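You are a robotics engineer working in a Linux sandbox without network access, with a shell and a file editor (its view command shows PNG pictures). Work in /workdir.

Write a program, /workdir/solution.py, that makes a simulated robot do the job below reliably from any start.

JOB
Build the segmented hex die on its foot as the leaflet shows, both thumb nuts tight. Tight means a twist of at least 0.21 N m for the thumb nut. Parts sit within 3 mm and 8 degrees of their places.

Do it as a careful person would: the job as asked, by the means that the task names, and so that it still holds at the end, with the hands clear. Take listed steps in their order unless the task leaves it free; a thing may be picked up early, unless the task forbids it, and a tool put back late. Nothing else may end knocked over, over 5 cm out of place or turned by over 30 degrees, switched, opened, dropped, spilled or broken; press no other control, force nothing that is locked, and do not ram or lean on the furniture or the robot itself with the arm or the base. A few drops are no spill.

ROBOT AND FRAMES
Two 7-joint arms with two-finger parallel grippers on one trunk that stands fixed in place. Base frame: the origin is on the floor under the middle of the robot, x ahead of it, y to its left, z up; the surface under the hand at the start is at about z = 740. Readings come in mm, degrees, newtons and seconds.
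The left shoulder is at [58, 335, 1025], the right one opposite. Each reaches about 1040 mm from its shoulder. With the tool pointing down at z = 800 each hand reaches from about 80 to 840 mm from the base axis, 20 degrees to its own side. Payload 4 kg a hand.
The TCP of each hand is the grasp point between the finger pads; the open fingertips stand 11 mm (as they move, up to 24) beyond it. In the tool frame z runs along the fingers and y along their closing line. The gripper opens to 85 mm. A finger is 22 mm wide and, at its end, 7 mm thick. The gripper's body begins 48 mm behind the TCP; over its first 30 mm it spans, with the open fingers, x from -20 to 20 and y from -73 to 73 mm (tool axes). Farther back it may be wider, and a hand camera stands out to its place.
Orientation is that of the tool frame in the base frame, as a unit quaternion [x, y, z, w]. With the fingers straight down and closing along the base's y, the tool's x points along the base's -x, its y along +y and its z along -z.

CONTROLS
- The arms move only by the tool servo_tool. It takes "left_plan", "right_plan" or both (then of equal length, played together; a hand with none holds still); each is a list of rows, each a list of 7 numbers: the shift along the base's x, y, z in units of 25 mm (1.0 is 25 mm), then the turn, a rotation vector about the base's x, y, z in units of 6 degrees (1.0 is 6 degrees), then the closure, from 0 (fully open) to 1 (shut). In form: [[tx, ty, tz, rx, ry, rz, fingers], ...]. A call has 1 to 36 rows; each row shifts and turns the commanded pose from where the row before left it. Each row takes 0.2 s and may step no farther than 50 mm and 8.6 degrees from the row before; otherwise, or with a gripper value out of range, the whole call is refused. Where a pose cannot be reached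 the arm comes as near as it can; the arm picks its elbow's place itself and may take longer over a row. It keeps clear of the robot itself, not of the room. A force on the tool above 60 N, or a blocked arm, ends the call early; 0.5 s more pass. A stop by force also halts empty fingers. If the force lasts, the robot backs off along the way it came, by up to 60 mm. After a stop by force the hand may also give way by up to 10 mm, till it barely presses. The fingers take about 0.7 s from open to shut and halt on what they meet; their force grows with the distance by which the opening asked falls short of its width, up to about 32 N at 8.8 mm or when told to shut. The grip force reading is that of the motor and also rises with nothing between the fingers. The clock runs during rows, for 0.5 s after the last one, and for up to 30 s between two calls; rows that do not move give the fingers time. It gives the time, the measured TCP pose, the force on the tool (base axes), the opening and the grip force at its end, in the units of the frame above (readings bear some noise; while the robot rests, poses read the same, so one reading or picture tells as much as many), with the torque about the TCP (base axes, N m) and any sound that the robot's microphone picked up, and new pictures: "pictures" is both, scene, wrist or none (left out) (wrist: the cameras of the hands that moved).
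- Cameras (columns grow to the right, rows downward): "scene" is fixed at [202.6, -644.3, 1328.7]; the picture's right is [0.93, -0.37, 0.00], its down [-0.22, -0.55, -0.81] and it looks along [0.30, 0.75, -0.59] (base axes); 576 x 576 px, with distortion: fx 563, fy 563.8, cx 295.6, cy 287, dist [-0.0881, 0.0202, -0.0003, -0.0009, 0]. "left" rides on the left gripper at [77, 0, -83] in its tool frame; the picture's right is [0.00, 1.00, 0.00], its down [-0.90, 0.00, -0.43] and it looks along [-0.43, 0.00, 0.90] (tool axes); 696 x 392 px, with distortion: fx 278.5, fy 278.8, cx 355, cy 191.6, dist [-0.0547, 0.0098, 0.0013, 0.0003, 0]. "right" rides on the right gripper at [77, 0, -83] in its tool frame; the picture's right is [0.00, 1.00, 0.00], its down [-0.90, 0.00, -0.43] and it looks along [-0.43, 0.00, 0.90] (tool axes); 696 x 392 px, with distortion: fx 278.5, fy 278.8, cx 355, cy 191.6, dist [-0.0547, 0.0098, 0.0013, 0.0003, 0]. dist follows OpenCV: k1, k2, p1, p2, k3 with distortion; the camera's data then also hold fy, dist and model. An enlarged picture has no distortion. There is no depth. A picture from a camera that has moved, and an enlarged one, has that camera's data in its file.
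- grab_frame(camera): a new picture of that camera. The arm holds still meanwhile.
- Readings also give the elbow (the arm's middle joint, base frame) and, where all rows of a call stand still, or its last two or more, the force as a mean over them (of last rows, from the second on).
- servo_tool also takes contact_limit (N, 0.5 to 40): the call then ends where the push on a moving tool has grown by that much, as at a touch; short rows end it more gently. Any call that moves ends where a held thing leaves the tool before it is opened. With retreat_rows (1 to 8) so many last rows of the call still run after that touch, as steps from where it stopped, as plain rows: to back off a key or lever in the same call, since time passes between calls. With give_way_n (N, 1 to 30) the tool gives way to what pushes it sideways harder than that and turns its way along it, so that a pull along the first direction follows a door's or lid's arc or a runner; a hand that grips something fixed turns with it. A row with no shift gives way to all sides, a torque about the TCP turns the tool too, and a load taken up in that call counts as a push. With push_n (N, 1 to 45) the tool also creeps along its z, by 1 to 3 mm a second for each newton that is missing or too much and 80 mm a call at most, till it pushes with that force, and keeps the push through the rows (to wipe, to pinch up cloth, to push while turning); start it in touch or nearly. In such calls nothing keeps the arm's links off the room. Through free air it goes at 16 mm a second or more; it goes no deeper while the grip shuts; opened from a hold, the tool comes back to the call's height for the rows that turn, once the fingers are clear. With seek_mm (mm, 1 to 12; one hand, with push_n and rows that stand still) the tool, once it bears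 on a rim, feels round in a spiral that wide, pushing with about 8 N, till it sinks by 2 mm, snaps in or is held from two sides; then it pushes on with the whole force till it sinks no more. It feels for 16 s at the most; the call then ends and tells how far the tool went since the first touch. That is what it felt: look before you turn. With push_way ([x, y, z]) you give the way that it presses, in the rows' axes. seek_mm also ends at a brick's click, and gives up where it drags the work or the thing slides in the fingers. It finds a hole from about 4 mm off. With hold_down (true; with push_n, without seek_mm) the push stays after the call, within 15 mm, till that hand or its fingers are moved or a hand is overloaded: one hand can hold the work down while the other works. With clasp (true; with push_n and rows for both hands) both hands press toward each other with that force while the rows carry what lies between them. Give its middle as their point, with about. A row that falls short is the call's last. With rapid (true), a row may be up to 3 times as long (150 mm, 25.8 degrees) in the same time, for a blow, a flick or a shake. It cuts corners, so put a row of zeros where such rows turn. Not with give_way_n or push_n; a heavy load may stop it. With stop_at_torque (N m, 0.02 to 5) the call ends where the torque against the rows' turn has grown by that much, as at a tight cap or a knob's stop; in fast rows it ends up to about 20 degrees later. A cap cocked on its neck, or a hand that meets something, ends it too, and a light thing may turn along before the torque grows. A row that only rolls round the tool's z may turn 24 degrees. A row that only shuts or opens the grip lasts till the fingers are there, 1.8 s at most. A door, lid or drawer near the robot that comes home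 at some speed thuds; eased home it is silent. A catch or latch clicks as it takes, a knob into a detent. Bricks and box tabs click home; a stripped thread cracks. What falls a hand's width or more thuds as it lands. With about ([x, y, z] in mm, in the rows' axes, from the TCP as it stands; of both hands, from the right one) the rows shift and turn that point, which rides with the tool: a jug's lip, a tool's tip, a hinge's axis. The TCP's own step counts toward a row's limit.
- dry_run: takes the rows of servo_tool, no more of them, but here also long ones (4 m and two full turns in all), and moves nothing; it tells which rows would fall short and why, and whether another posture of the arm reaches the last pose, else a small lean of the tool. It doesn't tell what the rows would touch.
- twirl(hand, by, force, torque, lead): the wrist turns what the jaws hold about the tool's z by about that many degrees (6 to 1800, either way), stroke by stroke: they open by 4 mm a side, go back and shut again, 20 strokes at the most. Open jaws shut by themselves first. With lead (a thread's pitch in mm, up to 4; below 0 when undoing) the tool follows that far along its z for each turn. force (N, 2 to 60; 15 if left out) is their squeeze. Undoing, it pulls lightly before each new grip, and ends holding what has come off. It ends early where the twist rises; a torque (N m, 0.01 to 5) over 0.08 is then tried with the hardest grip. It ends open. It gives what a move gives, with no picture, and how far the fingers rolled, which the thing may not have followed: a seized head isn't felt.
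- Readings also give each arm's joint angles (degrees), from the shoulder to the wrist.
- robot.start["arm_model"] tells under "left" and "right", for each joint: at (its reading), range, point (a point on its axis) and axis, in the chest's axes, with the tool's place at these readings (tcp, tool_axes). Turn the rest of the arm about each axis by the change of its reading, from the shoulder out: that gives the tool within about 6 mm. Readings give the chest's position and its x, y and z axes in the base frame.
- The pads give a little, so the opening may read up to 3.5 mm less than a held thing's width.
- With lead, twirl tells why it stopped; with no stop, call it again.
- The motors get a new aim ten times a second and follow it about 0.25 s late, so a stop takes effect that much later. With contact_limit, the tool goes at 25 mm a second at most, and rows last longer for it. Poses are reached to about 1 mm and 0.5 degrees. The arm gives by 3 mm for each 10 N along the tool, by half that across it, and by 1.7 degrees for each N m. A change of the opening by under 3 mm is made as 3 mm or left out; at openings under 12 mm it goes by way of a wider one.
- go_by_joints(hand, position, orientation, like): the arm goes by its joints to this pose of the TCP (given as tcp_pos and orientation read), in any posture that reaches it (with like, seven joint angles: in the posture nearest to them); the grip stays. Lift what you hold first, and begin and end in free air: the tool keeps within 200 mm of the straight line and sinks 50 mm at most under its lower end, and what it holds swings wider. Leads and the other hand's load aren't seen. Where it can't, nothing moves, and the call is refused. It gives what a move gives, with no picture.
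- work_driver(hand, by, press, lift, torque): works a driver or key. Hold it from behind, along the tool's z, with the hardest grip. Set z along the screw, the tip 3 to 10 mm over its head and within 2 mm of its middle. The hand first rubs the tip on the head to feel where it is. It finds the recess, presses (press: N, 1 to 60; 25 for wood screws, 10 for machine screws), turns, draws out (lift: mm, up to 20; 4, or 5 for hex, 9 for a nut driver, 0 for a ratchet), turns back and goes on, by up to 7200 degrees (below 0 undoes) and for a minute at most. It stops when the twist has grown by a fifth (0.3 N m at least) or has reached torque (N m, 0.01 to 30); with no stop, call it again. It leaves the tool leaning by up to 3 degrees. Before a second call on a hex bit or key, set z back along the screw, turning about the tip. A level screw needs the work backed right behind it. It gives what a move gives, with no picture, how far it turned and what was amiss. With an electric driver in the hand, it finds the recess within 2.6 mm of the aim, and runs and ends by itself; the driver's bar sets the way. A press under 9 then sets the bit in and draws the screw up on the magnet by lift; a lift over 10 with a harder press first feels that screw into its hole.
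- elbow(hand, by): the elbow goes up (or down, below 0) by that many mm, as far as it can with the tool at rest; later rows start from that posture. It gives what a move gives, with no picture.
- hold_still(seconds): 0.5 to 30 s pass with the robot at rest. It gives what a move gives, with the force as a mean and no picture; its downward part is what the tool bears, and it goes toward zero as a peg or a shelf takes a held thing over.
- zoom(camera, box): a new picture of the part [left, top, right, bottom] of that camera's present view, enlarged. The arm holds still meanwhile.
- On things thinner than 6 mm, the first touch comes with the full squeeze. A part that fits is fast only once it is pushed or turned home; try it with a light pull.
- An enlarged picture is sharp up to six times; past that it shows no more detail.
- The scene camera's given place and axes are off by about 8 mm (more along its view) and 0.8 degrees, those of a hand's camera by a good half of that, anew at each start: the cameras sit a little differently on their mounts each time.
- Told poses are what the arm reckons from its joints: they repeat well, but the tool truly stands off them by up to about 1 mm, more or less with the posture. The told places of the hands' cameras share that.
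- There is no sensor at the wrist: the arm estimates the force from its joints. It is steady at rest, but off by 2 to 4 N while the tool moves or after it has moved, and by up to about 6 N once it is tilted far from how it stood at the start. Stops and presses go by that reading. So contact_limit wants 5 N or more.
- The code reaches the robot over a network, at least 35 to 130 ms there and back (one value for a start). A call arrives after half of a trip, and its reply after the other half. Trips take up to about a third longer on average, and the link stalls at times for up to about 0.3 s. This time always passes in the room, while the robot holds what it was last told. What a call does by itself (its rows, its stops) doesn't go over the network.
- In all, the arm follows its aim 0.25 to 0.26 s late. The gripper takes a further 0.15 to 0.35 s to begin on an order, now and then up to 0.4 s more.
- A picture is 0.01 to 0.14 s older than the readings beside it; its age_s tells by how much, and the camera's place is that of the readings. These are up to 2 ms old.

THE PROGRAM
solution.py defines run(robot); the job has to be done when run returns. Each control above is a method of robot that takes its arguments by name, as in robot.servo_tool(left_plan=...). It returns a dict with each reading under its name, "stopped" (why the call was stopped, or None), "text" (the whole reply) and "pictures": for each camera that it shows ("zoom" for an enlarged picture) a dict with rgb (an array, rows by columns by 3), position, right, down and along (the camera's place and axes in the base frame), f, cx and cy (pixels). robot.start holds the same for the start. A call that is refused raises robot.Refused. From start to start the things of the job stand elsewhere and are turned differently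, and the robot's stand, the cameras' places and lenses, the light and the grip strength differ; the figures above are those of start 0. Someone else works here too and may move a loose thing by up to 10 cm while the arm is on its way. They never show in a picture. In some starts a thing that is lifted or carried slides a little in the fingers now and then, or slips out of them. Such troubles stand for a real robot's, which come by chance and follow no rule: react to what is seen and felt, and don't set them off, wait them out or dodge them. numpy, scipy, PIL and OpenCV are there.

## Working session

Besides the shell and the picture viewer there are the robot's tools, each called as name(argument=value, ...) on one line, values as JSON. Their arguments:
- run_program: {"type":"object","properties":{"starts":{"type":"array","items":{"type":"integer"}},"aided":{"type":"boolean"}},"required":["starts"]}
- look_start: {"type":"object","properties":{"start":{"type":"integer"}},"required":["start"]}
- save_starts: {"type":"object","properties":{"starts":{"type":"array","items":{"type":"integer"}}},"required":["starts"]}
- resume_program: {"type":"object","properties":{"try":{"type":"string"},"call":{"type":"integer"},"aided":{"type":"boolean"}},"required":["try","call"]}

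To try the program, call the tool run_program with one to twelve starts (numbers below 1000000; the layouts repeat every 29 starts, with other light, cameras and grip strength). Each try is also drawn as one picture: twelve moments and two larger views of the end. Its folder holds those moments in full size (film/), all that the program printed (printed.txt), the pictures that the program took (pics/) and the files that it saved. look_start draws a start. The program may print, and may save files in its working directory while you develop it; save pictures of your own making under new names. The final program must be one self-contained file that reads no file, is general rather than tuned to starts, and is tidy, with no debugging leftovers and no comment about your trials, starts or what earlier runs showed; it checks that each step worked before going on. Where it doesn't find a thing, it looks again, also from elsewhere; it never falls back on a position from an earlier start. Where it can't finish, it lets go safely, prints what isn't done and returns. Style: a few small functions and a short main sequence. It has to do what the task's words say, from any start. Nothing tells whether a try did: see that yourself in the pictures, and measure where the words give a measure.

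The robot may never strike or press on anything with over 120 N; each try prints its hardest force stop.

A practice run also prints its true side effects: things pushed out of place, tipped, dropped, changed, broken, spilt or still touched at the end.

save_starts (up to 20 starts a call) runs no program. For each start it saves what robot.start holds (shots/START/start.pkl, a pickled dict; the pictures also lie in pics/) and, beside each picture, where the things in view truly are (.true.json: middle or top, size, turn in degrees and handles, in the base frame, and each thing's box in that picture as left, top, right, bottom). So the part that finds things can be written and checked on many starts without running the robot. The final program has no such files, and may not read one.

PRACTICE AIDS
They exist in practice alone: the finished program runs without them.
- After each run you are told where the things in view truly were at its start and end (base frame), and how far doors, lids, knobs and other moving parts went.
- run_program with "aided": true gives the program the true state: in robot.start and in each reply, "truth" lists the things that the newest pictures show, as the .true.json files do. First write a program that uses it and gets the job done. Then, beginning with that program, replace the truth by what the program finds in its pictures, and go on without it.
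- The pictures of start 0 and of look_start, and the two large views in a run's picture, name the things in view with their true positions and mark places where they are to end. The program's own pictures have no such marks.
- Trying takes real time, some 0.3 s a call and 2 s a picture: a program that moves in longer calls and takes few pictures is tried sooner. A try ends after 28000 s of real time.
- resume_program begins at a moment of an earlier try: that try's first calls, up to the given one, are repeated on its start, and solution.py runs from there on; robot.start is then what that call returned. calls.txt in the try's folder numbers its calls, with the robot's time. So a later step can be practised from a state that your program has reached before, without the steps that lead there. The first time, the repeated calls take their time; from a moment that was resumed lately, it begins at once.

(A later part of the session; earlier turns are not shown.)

```bash
cd /workdir; cat src/f_plan.py
```

```text
# ---------------------------------------------------------------- planning grips

BODY = np.array([[[-20, -76, -95], [20, 76, -48]], [[-43, -43, -260], [43, 43, -82]],
                 [[-57, -18, -123], [-31, 18, -83]], [[30, -24, -125], [101, 24, -82]],
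                 [[30, -46, -166], [82, 46, -145]], [[-50, -50, -360], [50, 50, -260]]])
PAD_HALF, PAD_LENGTH = 11, 37
SPARE_GAP = 8


def box_points(box, spacing):
    axes = [np.linspace(low, high, int(np.ceil((high - low) / spacing)) + 1) for low, high in box.T]
    points = np.stack(np.meshgrid(*axes), -1).reshape(-1, 3)
    return points[((points == box[0]) | (points == box[1])).any(1)]


@functools.lru_cache(None)
def tool_points(gap):
    """Points all over the hand, in the tool's frame."""
    fingers = [box_points(box, 4 if k % 5 < 2 else 9) for k, box in enumerate(finger_boxes(gap))]
    return np.concatenate(fingers + [box_points(box + [[-3], [3]], 14) for box in BODY])


def clearance(heights, T, points):
    """How far the points, moved by a pose, stay over a height map."""
    points = moved(T, points)
    return (points[:, 2] - height_at(heights, points)).min()


def way_out(tool):
    """The steepest direction in which open jaws leave what lies between them."""
    return unit(Z - tool[:3, 1] * tool[2, 1])


@functools.lru_cache(None)
def pinch(part, azimuth):
    """The width of a part between the jaws, the points that they touch on either side, and their middle."""
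    closing = turn(Z, azimuth) @ Y
    reach = part.shape.points @ closing
    sides = [part.shape.points[reach > reach.max() - 0.35], part.shape.points[reach < reach.min() + 0.35]]
    return round(float(np.ptp(reach)), 1), sides, (sides[0].mean(0) + sides[1].mean(0)) / 2 * [1, 1, 0]


def grip(part, azimuth, pitch, height, depth):
    """The tool's pose in a part's frame, its tips `depth` beyond the point at `height` on the line of touch."""
    width, _, middle = pinch(part, azimuth)
    rotation = turn(Z, azimuth) @ turn(Y, pitch) @ DOWN
    return pose(middle + [0, 0, height] + rotation[:, 2] * (depth - tip_reach(width)), rotation)


def weakness(part, azimuth, G):
    """How poorly the pads hold a part: by how little they overlap it, and how far off its middle."""
    width, sides, _ = pinch(part, azimuth)
    worst = 0
    for side in sides:
        points = moved(inverse(G), side)
        behind = tip_reach(width) - points[:, 2]
        margins = np.minimum(PAD_HALF - np.abs(points[:, 0]), np.minimum(behind, PAD_LENGTH - behind))
        held = side[margins > 0]
        if len(held) < 3 or margins.max() < 1.2:
            return np.inf
        span = np.ptp(held, axis=0).max()
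        worst = max(worst, 3 / min(margins.max(), 5) + 8 / np.clip(span, 1, 16) + abs(held[:, 2].mean()) / 25)
    return worst


def room_to_take(heights, tool, width):
    """How far the hand stays over the obstacles as it comes in open and shuts."""
    open_points = tool_points(width + SPARE_GAP)
    return min(clearance(heights, tool, tool_points(width)), clearance(heights, tool, open_points),
               clearance(heights, shifted(tool, 12 * way_out(tool)), open_points))


def tilt_of(tool):
    return angle_between(tool[:3, 2], -Z)


class Move:
    """A way to take a thing: its pose, the tool's pose in its frame, and how it may be set down on the way."""

    def __init__(self, cost, T, G, width, downs=()):
        self.cost, self.T, self.G, self.width, self.downs = cost, T, G, width, downs
        self.hand = self.joints = None


def building_grips(thing, heights):
    """The grips from which a thing can be built in straight away."""
    part, moves = thing.part, []
    for T, (rank, tip) in itertools.product(part.alike(thing.pose), enumerate(part.tips)):
        for azimuth in (part.pinches[0], part.pinches[0] + 180)[:1 + len(part.spins) % 2]:
            G, width = grip(part, azimuth, 0, tip, 0), pinch(part, azimuth)[0]
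            if tilt_of(T @ G) < 40 and room_to_take(heights, T @ G, width) > 0.8:
                moves.append(Move(rank + 2 * abs((T @ G)[2, 1]), T, G, width))
    return moves


def turning_grips(thing, heights):
    """The grips from which a thing can be set down upright or, failing that, nearer to it or somewhere else."""
    part, moves = thing.part, []
    for T, azimuth in itertools.product(part.alike(thing.pose), part.pinches):
        lying = -T[2, :3]
        landings = [(0, -Z), (2, turn(Z, azimuth) @ X), (2, turn(Z, azimuth) @ -X)] if T[2, 2] < -0.5 else [(0, -Z)]
        if abs((T[:3, :3] @ turn(Z, azimuth))[2, 1]) > 0.2 or part.flips and T[2, 2] < -0.5:
            continue
        for azimuth, pitch in itertools.product((azimuth, azimuth + 180)[:1 + len(part.spins) % 2], range(-180, 180, 5)):
            if tilt_of(T @ grip(part, azimuth, pitch, 0, 0)) > 50:
                continue
            width = pinch(part, azimuth)[0]
            for height in np.linspace(-part.half, part.half, 9):
                tool = T @ grip(part, azimuth, pitch, height, 9)
                tool = shifted(tool, way_out(tool) * max(0, 0.5 - room_to_take(heights, tool, width)))
                G = inverse(T) @ tool
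                cost = weakness(part, azimuth, G) + tilt_of(tool) / 100
                for extra, down in landings + [(4, lying)] if cost < np.inf else ():
                    landed = landing_pose(part, down) @ G
                    room = moved(landed, tool_points(width))[:, 2].min()
                    if room > 1.5 and tilt_of(landed) < 76:
                        moves.append(Move(cost + extra + tilt_of(landed) / 100 + 1 / room, T, G, width, (down, lying)))
                        break
    return sorted(moves, key=lambda move: move.cost)


def landing_pose(part, down):
    """A part's pose on a floor through the origin, with one of its own directions pointing down."""
    rotation = aligning(down, -Z)
    return pose([0, 0, -(part.shape.points @ rotation[2]).min()], rotation)


def free_spots(bench, heights, radius):
    """Places on the board with this much room around them."""
    spots = moved(bench.foot, list(itertools.product(range(-260, 261, 20), range(-108, 109, 18), [BOARD_Z])))
    room = cv2.distanceTransform((heights < spots[0, 2] + 1).astype(np.uint8), cv2.DIST_L2, 5)
    return spots[height_at(room, spots) > radius]


def plan_landing(bench, heights, hand, part, G, width, down, start):
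    """The tool's pose for setting a held part down on the board, or None."""
    spots = free_spots(bench, heights, part.shape.radius + 22)
    landed, options = landing_pose(part, down) @ G, []
    here = hand.chain(start)[0][:3, 3]
    for spot in spots[np.argsort(np.linalg.norm(spots - here, axis=1))]:
        for yaw in range(0, 360, 30):
            tool = pose(spot, turn(Z, yaw)) @ landed
            if clearance(heights, tool, tool_points(width + SPARE_GAP)) > 1:
                joints, strain = hand.posture(tool)
                if joints is not None and hand.posture(shifted(tool, [0, 0, 70]))[0] is not None:
                    options.append((strain + np.abs(joints - start).sum() / 200, len(options), tool))
        if len(options) > 60:
            break
    return min(options)[2] if options else None


def build_poses(part, place, G):
    """The tool's poses for building a part in, where the fingers keep off the studs."""
    tools = [place @ spin @ G for spin in part.spins]
    if part in (P_RING, P_WASHER):
        tools = [tool for tool in tools if abs(tool[:3, 1] @ place[:3, 0]) < 0.6]
    return tools


def plan_move(bench, hands, thing, place):
    """The easiest way to take a thing toward its place with one of the hands, or None."""
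    heights, options = widened(bench.obstacles(but=thing), 2), []

    def reached(moves):
        for move, (rank, hand) in itertools.product(moves, enumerate(hands)):
            tool = move.T @ move.G
            joints, strain = hand.posture(tool)
            if joints is not None and hand.posture(shifted(tool, 60 * way_out(tool)))[0] is not None:
                move = copy.copy(move)
                move.hand, move.joints = hand, joints
                move.cost += rank + strain + np.abs(joints - hand.joints).sum() / 600
                yield move

    ends = {}
    for move in reached(building_grips(thing, heights)):
        key = move.hand, move.G.tobytes()
        if key not in ends:
            ends[key] = [move.hand.posture(tool) for tool in build_poses(thing.part, place, move.G)]
        move.cost += min(strain + (np.abs(joints - move.joints).sum() / 400 if strain < np.inf else 0)
                         for joints, strain in ends[key])
        if move.cost < np.inf:
            options.append(move)
    if options:
        return min(options, key=lambda move: move.cost)
    for move in sorted(itertools.islice(reached(turning_grips(thing, heights)), 80), key=lambda move: move.cost)[::4]:
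        if plan_landing(bench, heights, move.hand, thing.part, move.G, move.width, move.downs[0],
                        move.joints) is not None:
            move.cost += 10
            return move
    return None
```

```bash
cd /workdir; echo ----; cat tmp/lib.py; echo ----; cat tmp/dbg.py; echo ----; cat tmp/collect.py; echo ----; cat tmp/t2.py; echo ----; cat tmp/t9.py; echo; cat tmp/o8.txt
```

```text
----
import pickle, glob, time, sys, json
import os
for _f in sorted(glob.glob('/workdir/src/*.py')): exec(compile(open(_f).read(),_f,'exec'))
np.set_printoptions(precision=2,suppress=True,linewidth=200)
def load(run): return pickle.load(open(f'/workdir/runs/{run}/log.pkl','rb'))
def mkview(e,mount=None): return View(e['pic'],e['tool'],e['mount'] if mount is None else mount,e['gap'])
def mont(ims,name,cols=2):
    h,w=max(i.shape[0] for i in ims),max(i.shape[1] for i in ims); rows=(len(ims)+cols-1)//cols; o=np.zeros((rows*h,cols*w,3),np.uint8)
    for k,i in enumerate(ims): o[k//cols*h:k//cols*h+i.shape[0],k%cols*w:k%cols*w+i.shape[1]]=i
    cv2.imwrite(name,o[...,::-1])
def draw(v,items,sc=1,im=None,col=(255,0,0)):
    im=cv2.resize(v.rgb,None,fx=sc,fy=sc,interpolation=cv2.INTER_CUBIC) if im is None else im
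    for S,T in items:
        idx=v.shown(S,T)
        for u,w in v.project(moved(T,S.points[idx])): cv2.circle(im,(int(round((u+.5)*sc*4-2)),int(round((w+.5)*sc*4-2))),2,col,-1,cv2.LINE_AA,2)
    return im
def crop(v,im,p,mm,size=230):
    sc=im.shape[1]/v.rgb.shape[1]; u=(v.project(np.array(p,float))+.5)*sc-.5; k=size/(mm*v.scale(p)*sc)
    return cv2.warpAffine(im,np.array([[k,0,size/2-k*u[0]],[0,k,size/2-k*u[1]]]),(size,size),flags=cv2.INTER_CUBIC)
NAMES={'carbide segment':P_SEGMENT,'stress ring':P_RING,'hexagon setting bar':P_BAR,'face washer':P_WASHER,'clamp plate':P_PLATE,'thumb nut':P_NUT}
def tilt(T): return angle_between(T[:3,2],Z)
def match(th,truth):
    c=[t for t in truth if NAMES.get(t['name']) is th.part]; t=min(c,key=lambda t:np.linalg.norm(th.centre-t['centre'])); return t,np.linalg.norm(th.centre-t['centre'])
----

import pickle, time
LOG=[]
def keep(tag,view,**kw):
    LOG.append(dict(tag=tag,pic=dict(rgb=view.rgb,f=view.focal,cx=view.centre[0],cy=view.centre[1]),tool=view.tool,mount=view.mount.copy(),gap=view.gap,**kw))
    return view
def dump(): pickle.dump(LOG,open('log.pkl','wb'))
def go(h,T):
    q,_=h.posture(T)
    if q is None: print('unreachable',h.side,T[:3,3]); return 'unreachable'
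    return h.jump(T,q)
np.set_printoptions(precision=2,suppress=True,linewidth=200)
----
def run(robot):
    t0=time.time()
    H={s:Hand(robot,s) for s in('left','right')}; R,L=H['right'],H['left']
    truth={}
    z0=robot.zoom
    def note(r):
        for t in r.get('truth') or []:
            truth[(t['name'],tuple(np.round(np.array(t['centre'])/6)))]=t
        return r
    note(robot.start)
    foot=np.array([t for t in truth.values() if t['name']=='die foot'][0]['centre'])+[0,0,-18]
    for h in (L,R):
        keep('over',h.view(moved(h.pose,[0,0,300]),2000),side=h.side)
    for h,o in ((R,L),(L,R)):
        s=h.sign
        go(o,upright_tool([300,-s*480,1050],-s*60))
        for dz,yaw in ((230,20),(230,200),(110,260),(110,140),(110,20)):
            go(h,upright_tool(foot+[0,0,dz],s*yaw)); keep('cal',h.view(foot+[0,0,15],165),side=h.side,joints=h.joints)
        h.jaws(0); h.line(upright_tool(foot+[0,0,24+10],s*20)); r=h.line(upright_tool(foot+[0,0,24-8],s*20),step=2,contact_limit=6)
        print(h.side,'touch',h.pose[2,3],h.force,h.gap,h.reply['text'][:300] if s>0 else '')
        LOG.append(dict(tag='touch',side=h.side,z=h.pose[2,3],force=h.force,gap=h.gap))
        h.line(upright_tool(foot+[0,0,130],s*20)); h.jaws(85)
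        for k,(dx,dy,yaw) in enumerate(((-53,50,0),(-53,310,0),(53,200,180))):
            if go(h,upright_tool(foot+[dx,s*dy,365],s*yaw)): continue
            for tx in(-100,100):
                keep('sur',h.view(foot+[tx,s*175,-15],250),side=h.side,vantage=k)
            note(robot.grab_frame(camera=h.side)) if k==1 else None
        parts=[t for t in truth.values() if t['name'] not in('die foot','hex die board','hex die leaflet') and (t['centre'][1]-foot[1])*s>=0]
        yaws=[40,160]
        for t in sorted(parts,key=lambda t:t['centre'][1]):
            c=np.array(t['centre'])
            for yaw in yaws:
                if go(h,upright_tool([c[0],c[1],910],s*yaw)): continue
                keep('close',h.view(c,130),side=h.side,thing=t)
            yaws.reverse()
    LOG.append(dict(tag='truth',things=list(truth.values())))
    dump(); print('real',time.time()-t0,R.reply['clock'])
----
exec(open('tmp/lib.py').read())
from scipy.optimize import least_squares
FREE=np.array([12,12,12,3,3,5.])
def handeye(V,TS,top):
    seen=[inverse(v.camera)@T for v,T in zip(V,TS)]
    def res(x):
        M=NOMINAL_MOUNT@twist(x[:6]); F=pose([x[6],x[7],top],turn(Z,x[8])); out=[]
        for v,S in zip(V,seen):
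            D=inverse(v.tool@M)@F; d=D[:3,3]-S[:3,3]; r=unit(S[:3,3])
            out+=[*(d-r*(d@r)*0.8)/0.15,*rotvec(D[:3,:3]@S[:3,:3].T)/0.15]
        return out+[(x[8]+90)*30]
    s=least_squares(res,np.r_[np.zeros(6),TS[0][:2,3],-90],loss='soft_l1',x_scale=[1,1,1,.01,.01,.01,1,1,1])
    return NOMINAL_MOUNT@twist(s.x[:6]),pose([s.x[6],s.x[7],top],turn(Z,s.x[8])),s
out={}; acc={}
for st in (0,1,4,5,6,8,12,17):
    L=load(f'007_start{st}'); tr=L[-1]['things']; f=np.array([t for t in tr if t['name']=='die foot'][0]['centre'])-[0,0,18]
    F0=pose(f,turn(Z,-90))
    for side in('right','left'):
        V=[mkview(e) for e in L if e['tag']=='cal' and e['side']==side]; TS=[]
        top=[e for e in L if e['tag']=='touch' and e['side']==side][0]['z']-23.9
        for v in V:
            T=fit(FOOT,F0,[v],FREE,(5,4,4,3,2.5)+COARSE); T,sc=polish(FOOT,T,[v],FREE,anchor=F0); TS.append(T)
        M,F,s=handeye(V,TS,top); out[st,side]=M,F
        print(st,side,s.x[:3],np.degrees(s.x[3:6]),F[:3,3]-f,'%.2f'%s.x[8],'rms',np.sqrt((s.fun[:-1].reshape(-1,6)**2).mean(0))*.15)
        for v,T in zip(V,TS):
            idx=v.shown(FOOT,T); p,d,g,w=edge_rows(v,FOOT,T,idx,0.2)
            n=np.cross(FOOT.tangents[idx],Z)@T[:3,:3].T
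            for r,a,b,c,gg,ww in zip(FOOT.rings[idx],(d*n).sum(1),d[:,2],idx,g,w): acc.setdefault(r,[]).append((a,b,gg,ww))
pickle.dump(out,open('tmp/mounts.pkl','wb'))
for r in sorted(acc):
    A=np.array(acc[r]); W=np.sqrt(A[:,3]); x=np.linalg.lstsq(np.r_[A[:,:2]*W[:,None],np.eye(2)*3],np.r_[A[:,2]*W,0,0],rcond=None)[0]
    lo=FOOT.lofts[(r+50)//100]; print(r,lo.profile[abs((r+50)%100-50)],x,len(A),'%.2f'%A[:,3].mean())
----
exec(open('tmp/lib.py').read())
MO=pickle.load(open('tmp/mounts.pkl','rb')); ims=[]
class Rb: pass
for st in map(int,sys.argv[1:]):
    L=load(f'007_start{st}'); truth=L[-1]['things']; F=MO[st,'right'][1]; t0=time.time(); B=Bench(F)
    rb=Rb(); rb.start=pickle.load(open(f'shots/{st}/start.pkl','rb')); H=[Hand(rb,'right'),Hand(rb,'left')]
    if not os.path.exists(f'tmp/bench{st}.pkl'):
        V=[mkview(e,MO[st,e['side']][0]) for e in L if e['tag']=='over' or e['tag']=='sur' and e['vantage']==1]
        f=locate(P_LEAFLET,745,V,F[:3,3]+[270,0,100],(2,5),np.array([10,10,2,1,1,5.])); B.stand_leaflet(f.pose)
        V=[mkview(e,MO[st,e['side']][0]) for e in L if e['tag']=='sur']
        fo=B.identify(V,F[:3,3]-[0,0,20],(6,11))
        C=[e for e in L if e['tag']=='close']
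        for a,b in zip(C[::2],C[1::2]):
            B.identify([mkview(e,MO[st,e['side']][0]) for e in (a,b)],np.array(a['thing']['centre']),(1,1))
        pickle.dump((f.pose,[(PARTS.index(t.part),t.pose,t.evidence,t.share) for t in B.loose]),open(f'tmp/bench{st}.pkl','wb'))
    lp,ls=pickle.load(open(f'tmp/bench{st}.pkl','rb')); B.stand_leaflet(lp); B.loose=[Thing(PARTS[k],*r) for k,*r in ls]
    print(st,len(B.loose),['%s %.2f %s'%(t.part.name,t.share,t.centre) for t in B.loose if match(t,truth)[1]>3])
    for part in PARTS:
        for t in B.likely(part):
            t0=time.time(); place=F@[p for q,p in PLACES if q is part][0]; m=plan_move(B,H,t,place)
            if m is None: print('   NO PLAN',part.name,t.centre,t.pose[2,:3])
            elif m.downs or m.cost>2.5 or tilt(t.pose)>5:
                tool=m.T@m.G; s='   %s %s down%s %s cost %.1f tilt %.0f w %.1f'%(part.name,t.centre-F[:3,3],-t.pose[2,:3],m.hand.side,m.cost,tilt_of(tool),m.width)
                if m.downs:
                    la=plan_landing(B,widened(B.obstacles(t),2),m.hand,part,m.G,m.width,m.downs[0],m.joints)
                    s+=' -> down %s land %s axis %s tip %s'%(m.downs[0],la[:3,3]-F[:3,3],la[:3,2],moved(m.G,[0,0,tip_reach(m.width)]))
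                print(s,'%.1fs'%(time.time()-t0))

0 13 ['thumb nut 0.47 [690.06  42.82 749.51]']
   NO PLAN segment [ 572.51 -257.89  746.7 ] [-1.    0.08  0.01]
   stress ring [  1.57 298.11 -13.27] down[-0.36  0.03 -0.93] left cost 1.7 tilt 21 w 59.0 0.1s
1 12 []
   segment [160.44  -2.12 -28.82] down[-1.    0.01 -0.01] right cost 12.8 tilt 24 w 23.7 -> down [-0. -0. -1.] land [  45.82 -237.01    4.82] axis [-0.45  0.78 -0.42] tip [-1.99 -0.    0.73] 0.7s
   segment [-155.08 -261.16  -27.6 ] down[-1.    0.03 -0.01] right cost 12.8 tilt 46 w 23.7 -> down [-0. -0. -1.] land [ -92.94 -251.3     4.47] axis [-0.61 -0.35 -0.71] tip [ 0.51 -0.   -6.41] 0.7s
   thumb nut [-140.13  135.62  -26.16] down[-0.37 -0.01 -0.93] right cost 1.9 tilt 22 w 27.4 0.1s
4 12 []
   segment [  28.09 -321.82  -27.11] down[-0.49  0.87 -0.  ] right cost 16.9 tilt 35 w 17.9 -> down [-0. -0. -1.] land [  90.09 -277.72   16.19] axis [ 0.    0.82 -0.57] tip [-0.93  1.81  8.36] 0.5s
   thumb nut [-146.18  209.85  -21.57] down[ 1.   -0.01  0.  ] right cost 13.5 tilt 30 w 27.4 -> down [-0. -0. -1.] land [-101.66  249.02   -0.68] axis [-0.43  0.75 -0.5 ] tip [-7.79 -0.    3.5 ] 0.5s
5 14 ['stress ring 0.59 [634.21 189.33 782.4 ]', 'thumb nut 0.49 [768.9   40.62 751.35]']
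   NO PLAN segment [ 615.39 -406.93  746.79] [-1.   -0.08 -0.01]
   stress ring [ 79.36 279.58   6.4 ] down[ 1.   -0.   -0.03] right cost 12.9 tilt 43 w 59.0 -> down [-0. -0. -1.] land [  3.55 193.85   2.6 ] axis [-0.35  0.61 -0.71] tip [6.36 0.   0.14] 0.7s
   hex bar [-166.41 -166.85  -26.3 ] down[1.   0.01 0.  ] right cost 12.6 tilt 30 w 23.1 -> down [-0. -0. -1.] land [ -72.   -217.2    13.44] axis [ 0.    0.87 -0.5 ] tip [-3.5  -0.   -4.51] 0.7s
   thumb nut [ 139.45 -166.45  -23.36] down[-0.84  0.01 -0.54] right cost 13.6 tilt 8 w 27.4 -> down [-0. -0. -1.] land [108.   -33.27  -1.81] axis [ 0.    0.91 -0.42] tip [-8.16  0.    4.2 ] 0.7s
```

View /workdir/start0/pics/000_scene.png

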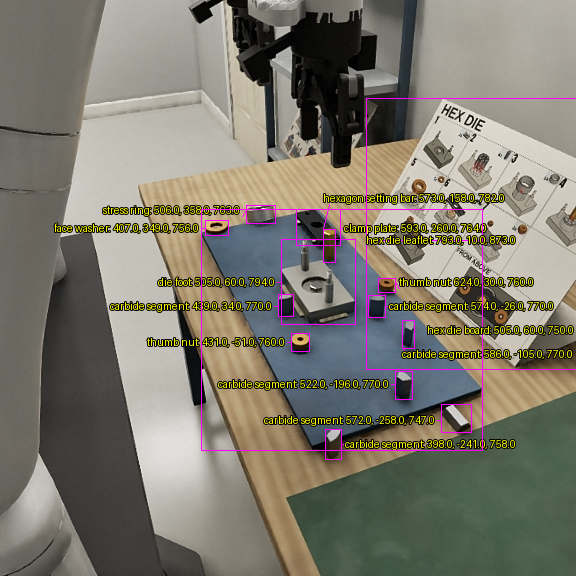

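View /workdir/tmp/leaf.png

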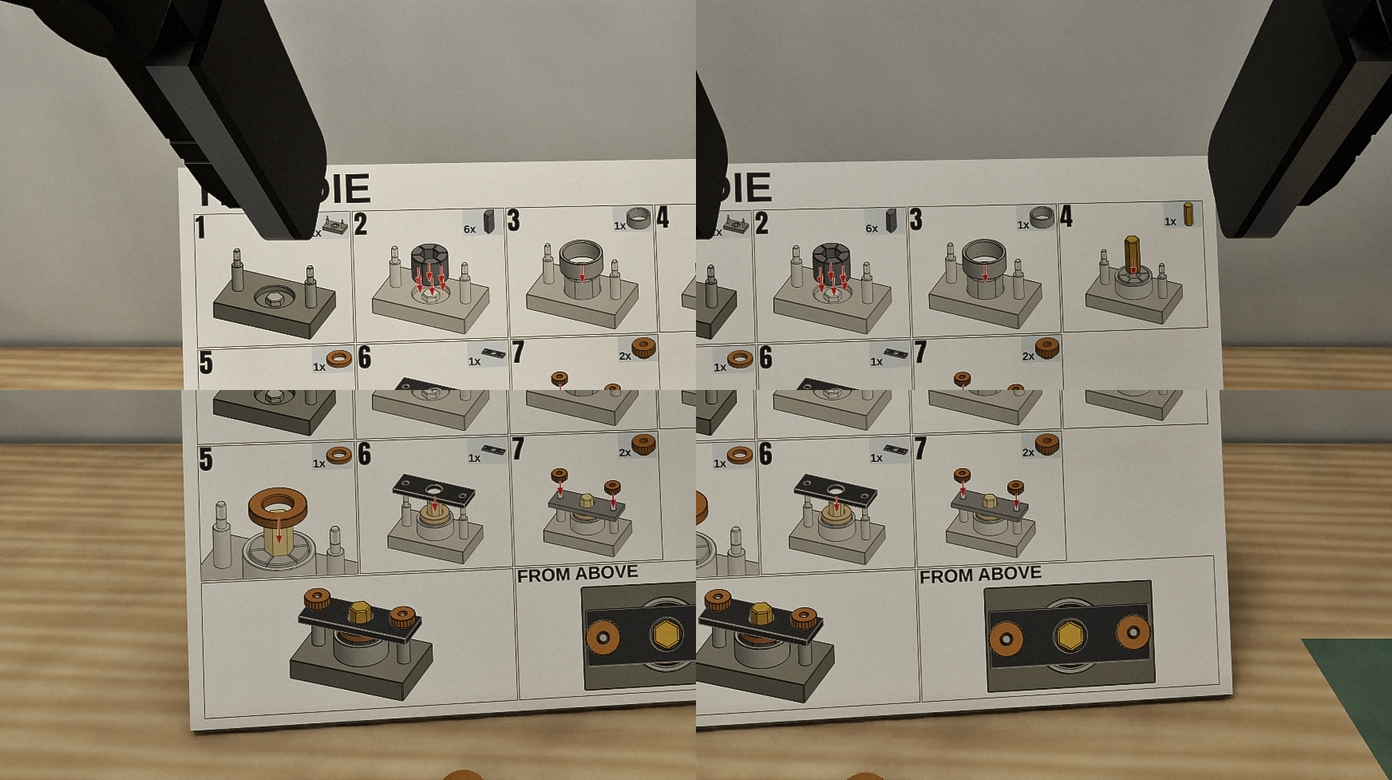

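```bash
cd /workdir; df -h . | tail -1; du -sh runs; ls runs; ls runs/007_start0 runs/007_start0/pics | head -40; head -c 1500 runs/007_start0/calls.txt; echo; cat runs/007_start0/printed.txt | head -20; cat runs/007_start0/pics/$(ls runs/007_start0/pics | grep json | tail -1) | head -c 900
```

```text
/dev/vda        252G  2.1G   80G   3% /
621M	runs
002_start0
003_start0
004_start0
005_start0
006_start0
006_start10
006_start13
006_start2
007_start0
007_start1
007_start12
007_start17
007_start4
007_start5
007_start6
007_start8
runs/007_start0:
calls.txt
film
film.png
log.pkl
pics
printed.txt
solution.py

runs/007_start0/pics:
000_left.json
000_left.png
000_right.json
000_right.png
000_scene.json
000_scene.png
001_zoom.json
001_zoom.png
002_zoom.json
002_zoom.png
006_zoom.json
006_zoom.png
009_zoom.json
009_zoom.png
011_zoom.json
011_zoom.png
014_zoom.json
014_zoom.png
017_zoom.json
017_zoom.png
026_zoom.json
026_zoom.png
027_zoom.json
027_zoom.png
029_zoom.json
029_zoom.png
030_zoom.json
030_zoom.png
031_right.json
031_right.png
1 0.1 s zoom
2 0.1 s zoom
3 5.4 s go_by_joints
4 7.6 s go_by_joints
5 7.6 s zoom
6 17.4 s go_by_joints
7 17.4 s zoom
8 21.4 s go_by_joints
9 21.4 s zoom
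10 28.2 s go_by_joints
11 28.2 s zoom
12 35.0 s go_by_joints
13 35.0 s zoom
14 37.2 s servo_tool
15 38.6 s servo_tool
16 40.7 s servo_tool
17 42.2 s servo_tool
18 43.8 s servo_tool
19 46.0 s go_by_joints
20 46.1 s zoom
21 46.1 s zoom
22 49.6 s go_by_joints
23 49.7 s zoom
24 49.8 s zoom
25 49.8 s grab_frame
26 59.3 s go_by_joints
27 59.4 s zoom
28 59.4 s zoom
29 67.5 s go_by_joints
30 67.6 s zoom
31 74.3 s go_by_joints
32 74.4 s zoom
33 76.5 s go_by_joints
34 76.6 s zoom
35 83.3 s go_by_joints
36 83.3 s zoom
37 85.2 s go_by_joints
38 85.2 s zoom
39 92.0 s go_by_joints
40 92.0 s zoom
41 93.7 s go_by_joints
42 93.7 s zoom
43 100.5 s go_by_joints
44 100.5 s zoom
45 102.4 s go_by_joints
46 102.4 s zoom
47 109.2 s go_by_joints
48 109.2 s zoom
49 111.3 s go_by_joints
50 111.4 s zoom
51 118.1 s go_by_joints
52 118.2 s zoom
53 120.1 s go_by_joints
54 120.1 s zoom
55 126.9 s go_by_joints
56 126.9 s zoom
57 129.6 s go_by_joints
58 129.7 s zoom
59 136.4 s go_by_joints
60 136.4 s zoom
61 143.9 s go_by_joints
62 150.8 s go_by_joints
63 150.8 s zoom
64 160.5 s go_by_joints
65 160.6 s zoom
66 164.6 s go_by_joints
67 164.6 s zoom
68 171.4 s go_by_joints
69 171.5 s zoom
70 178.2 s go_by_joints
71 178.3 s zoom
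72 180.0 s servo_tool
73 181.4 s servo_tool
74 183.7 s servo_tool
75 185.2 s servo_tool
76 186.8 s servo_tool
77 189.2 s go_by_joints
78
right touch 799.8 [ 0.4 -1.3  2.2] 0.0 
left touch 799.8 [ 0.2 -0.8 -1.9] 0.0 clock: 183.7
left_tcp_pos: [504.4, 59.9, 799.8]
left_orientation: [-0.173, 0.985, 0.0, 0.001]
left_contact_force: [0.2, -0.8, -1.9]
left_torque: [0.31, 0.02, -0.15]
left_finger_gap: 0.0
left_finger_force: 22.1
left_joint angles: [18.5, 46.5, -21.4, 89.1, 20.9, 48.3, 112.2]
left_elbow: [350.0, 239.0,
real 375.91176176071167 143.9
{"position": [446.6, 309.0, 993.8], "right": [-0.6427, 0.7662, -0.0031], "down": [0.6908, 0.5812, 0.4302], "along": [0.3314, 0.2743, -0.9028], "f": 704.9, "cx": 346.8, "cy": 283.6, "age_s": 0.043}
```

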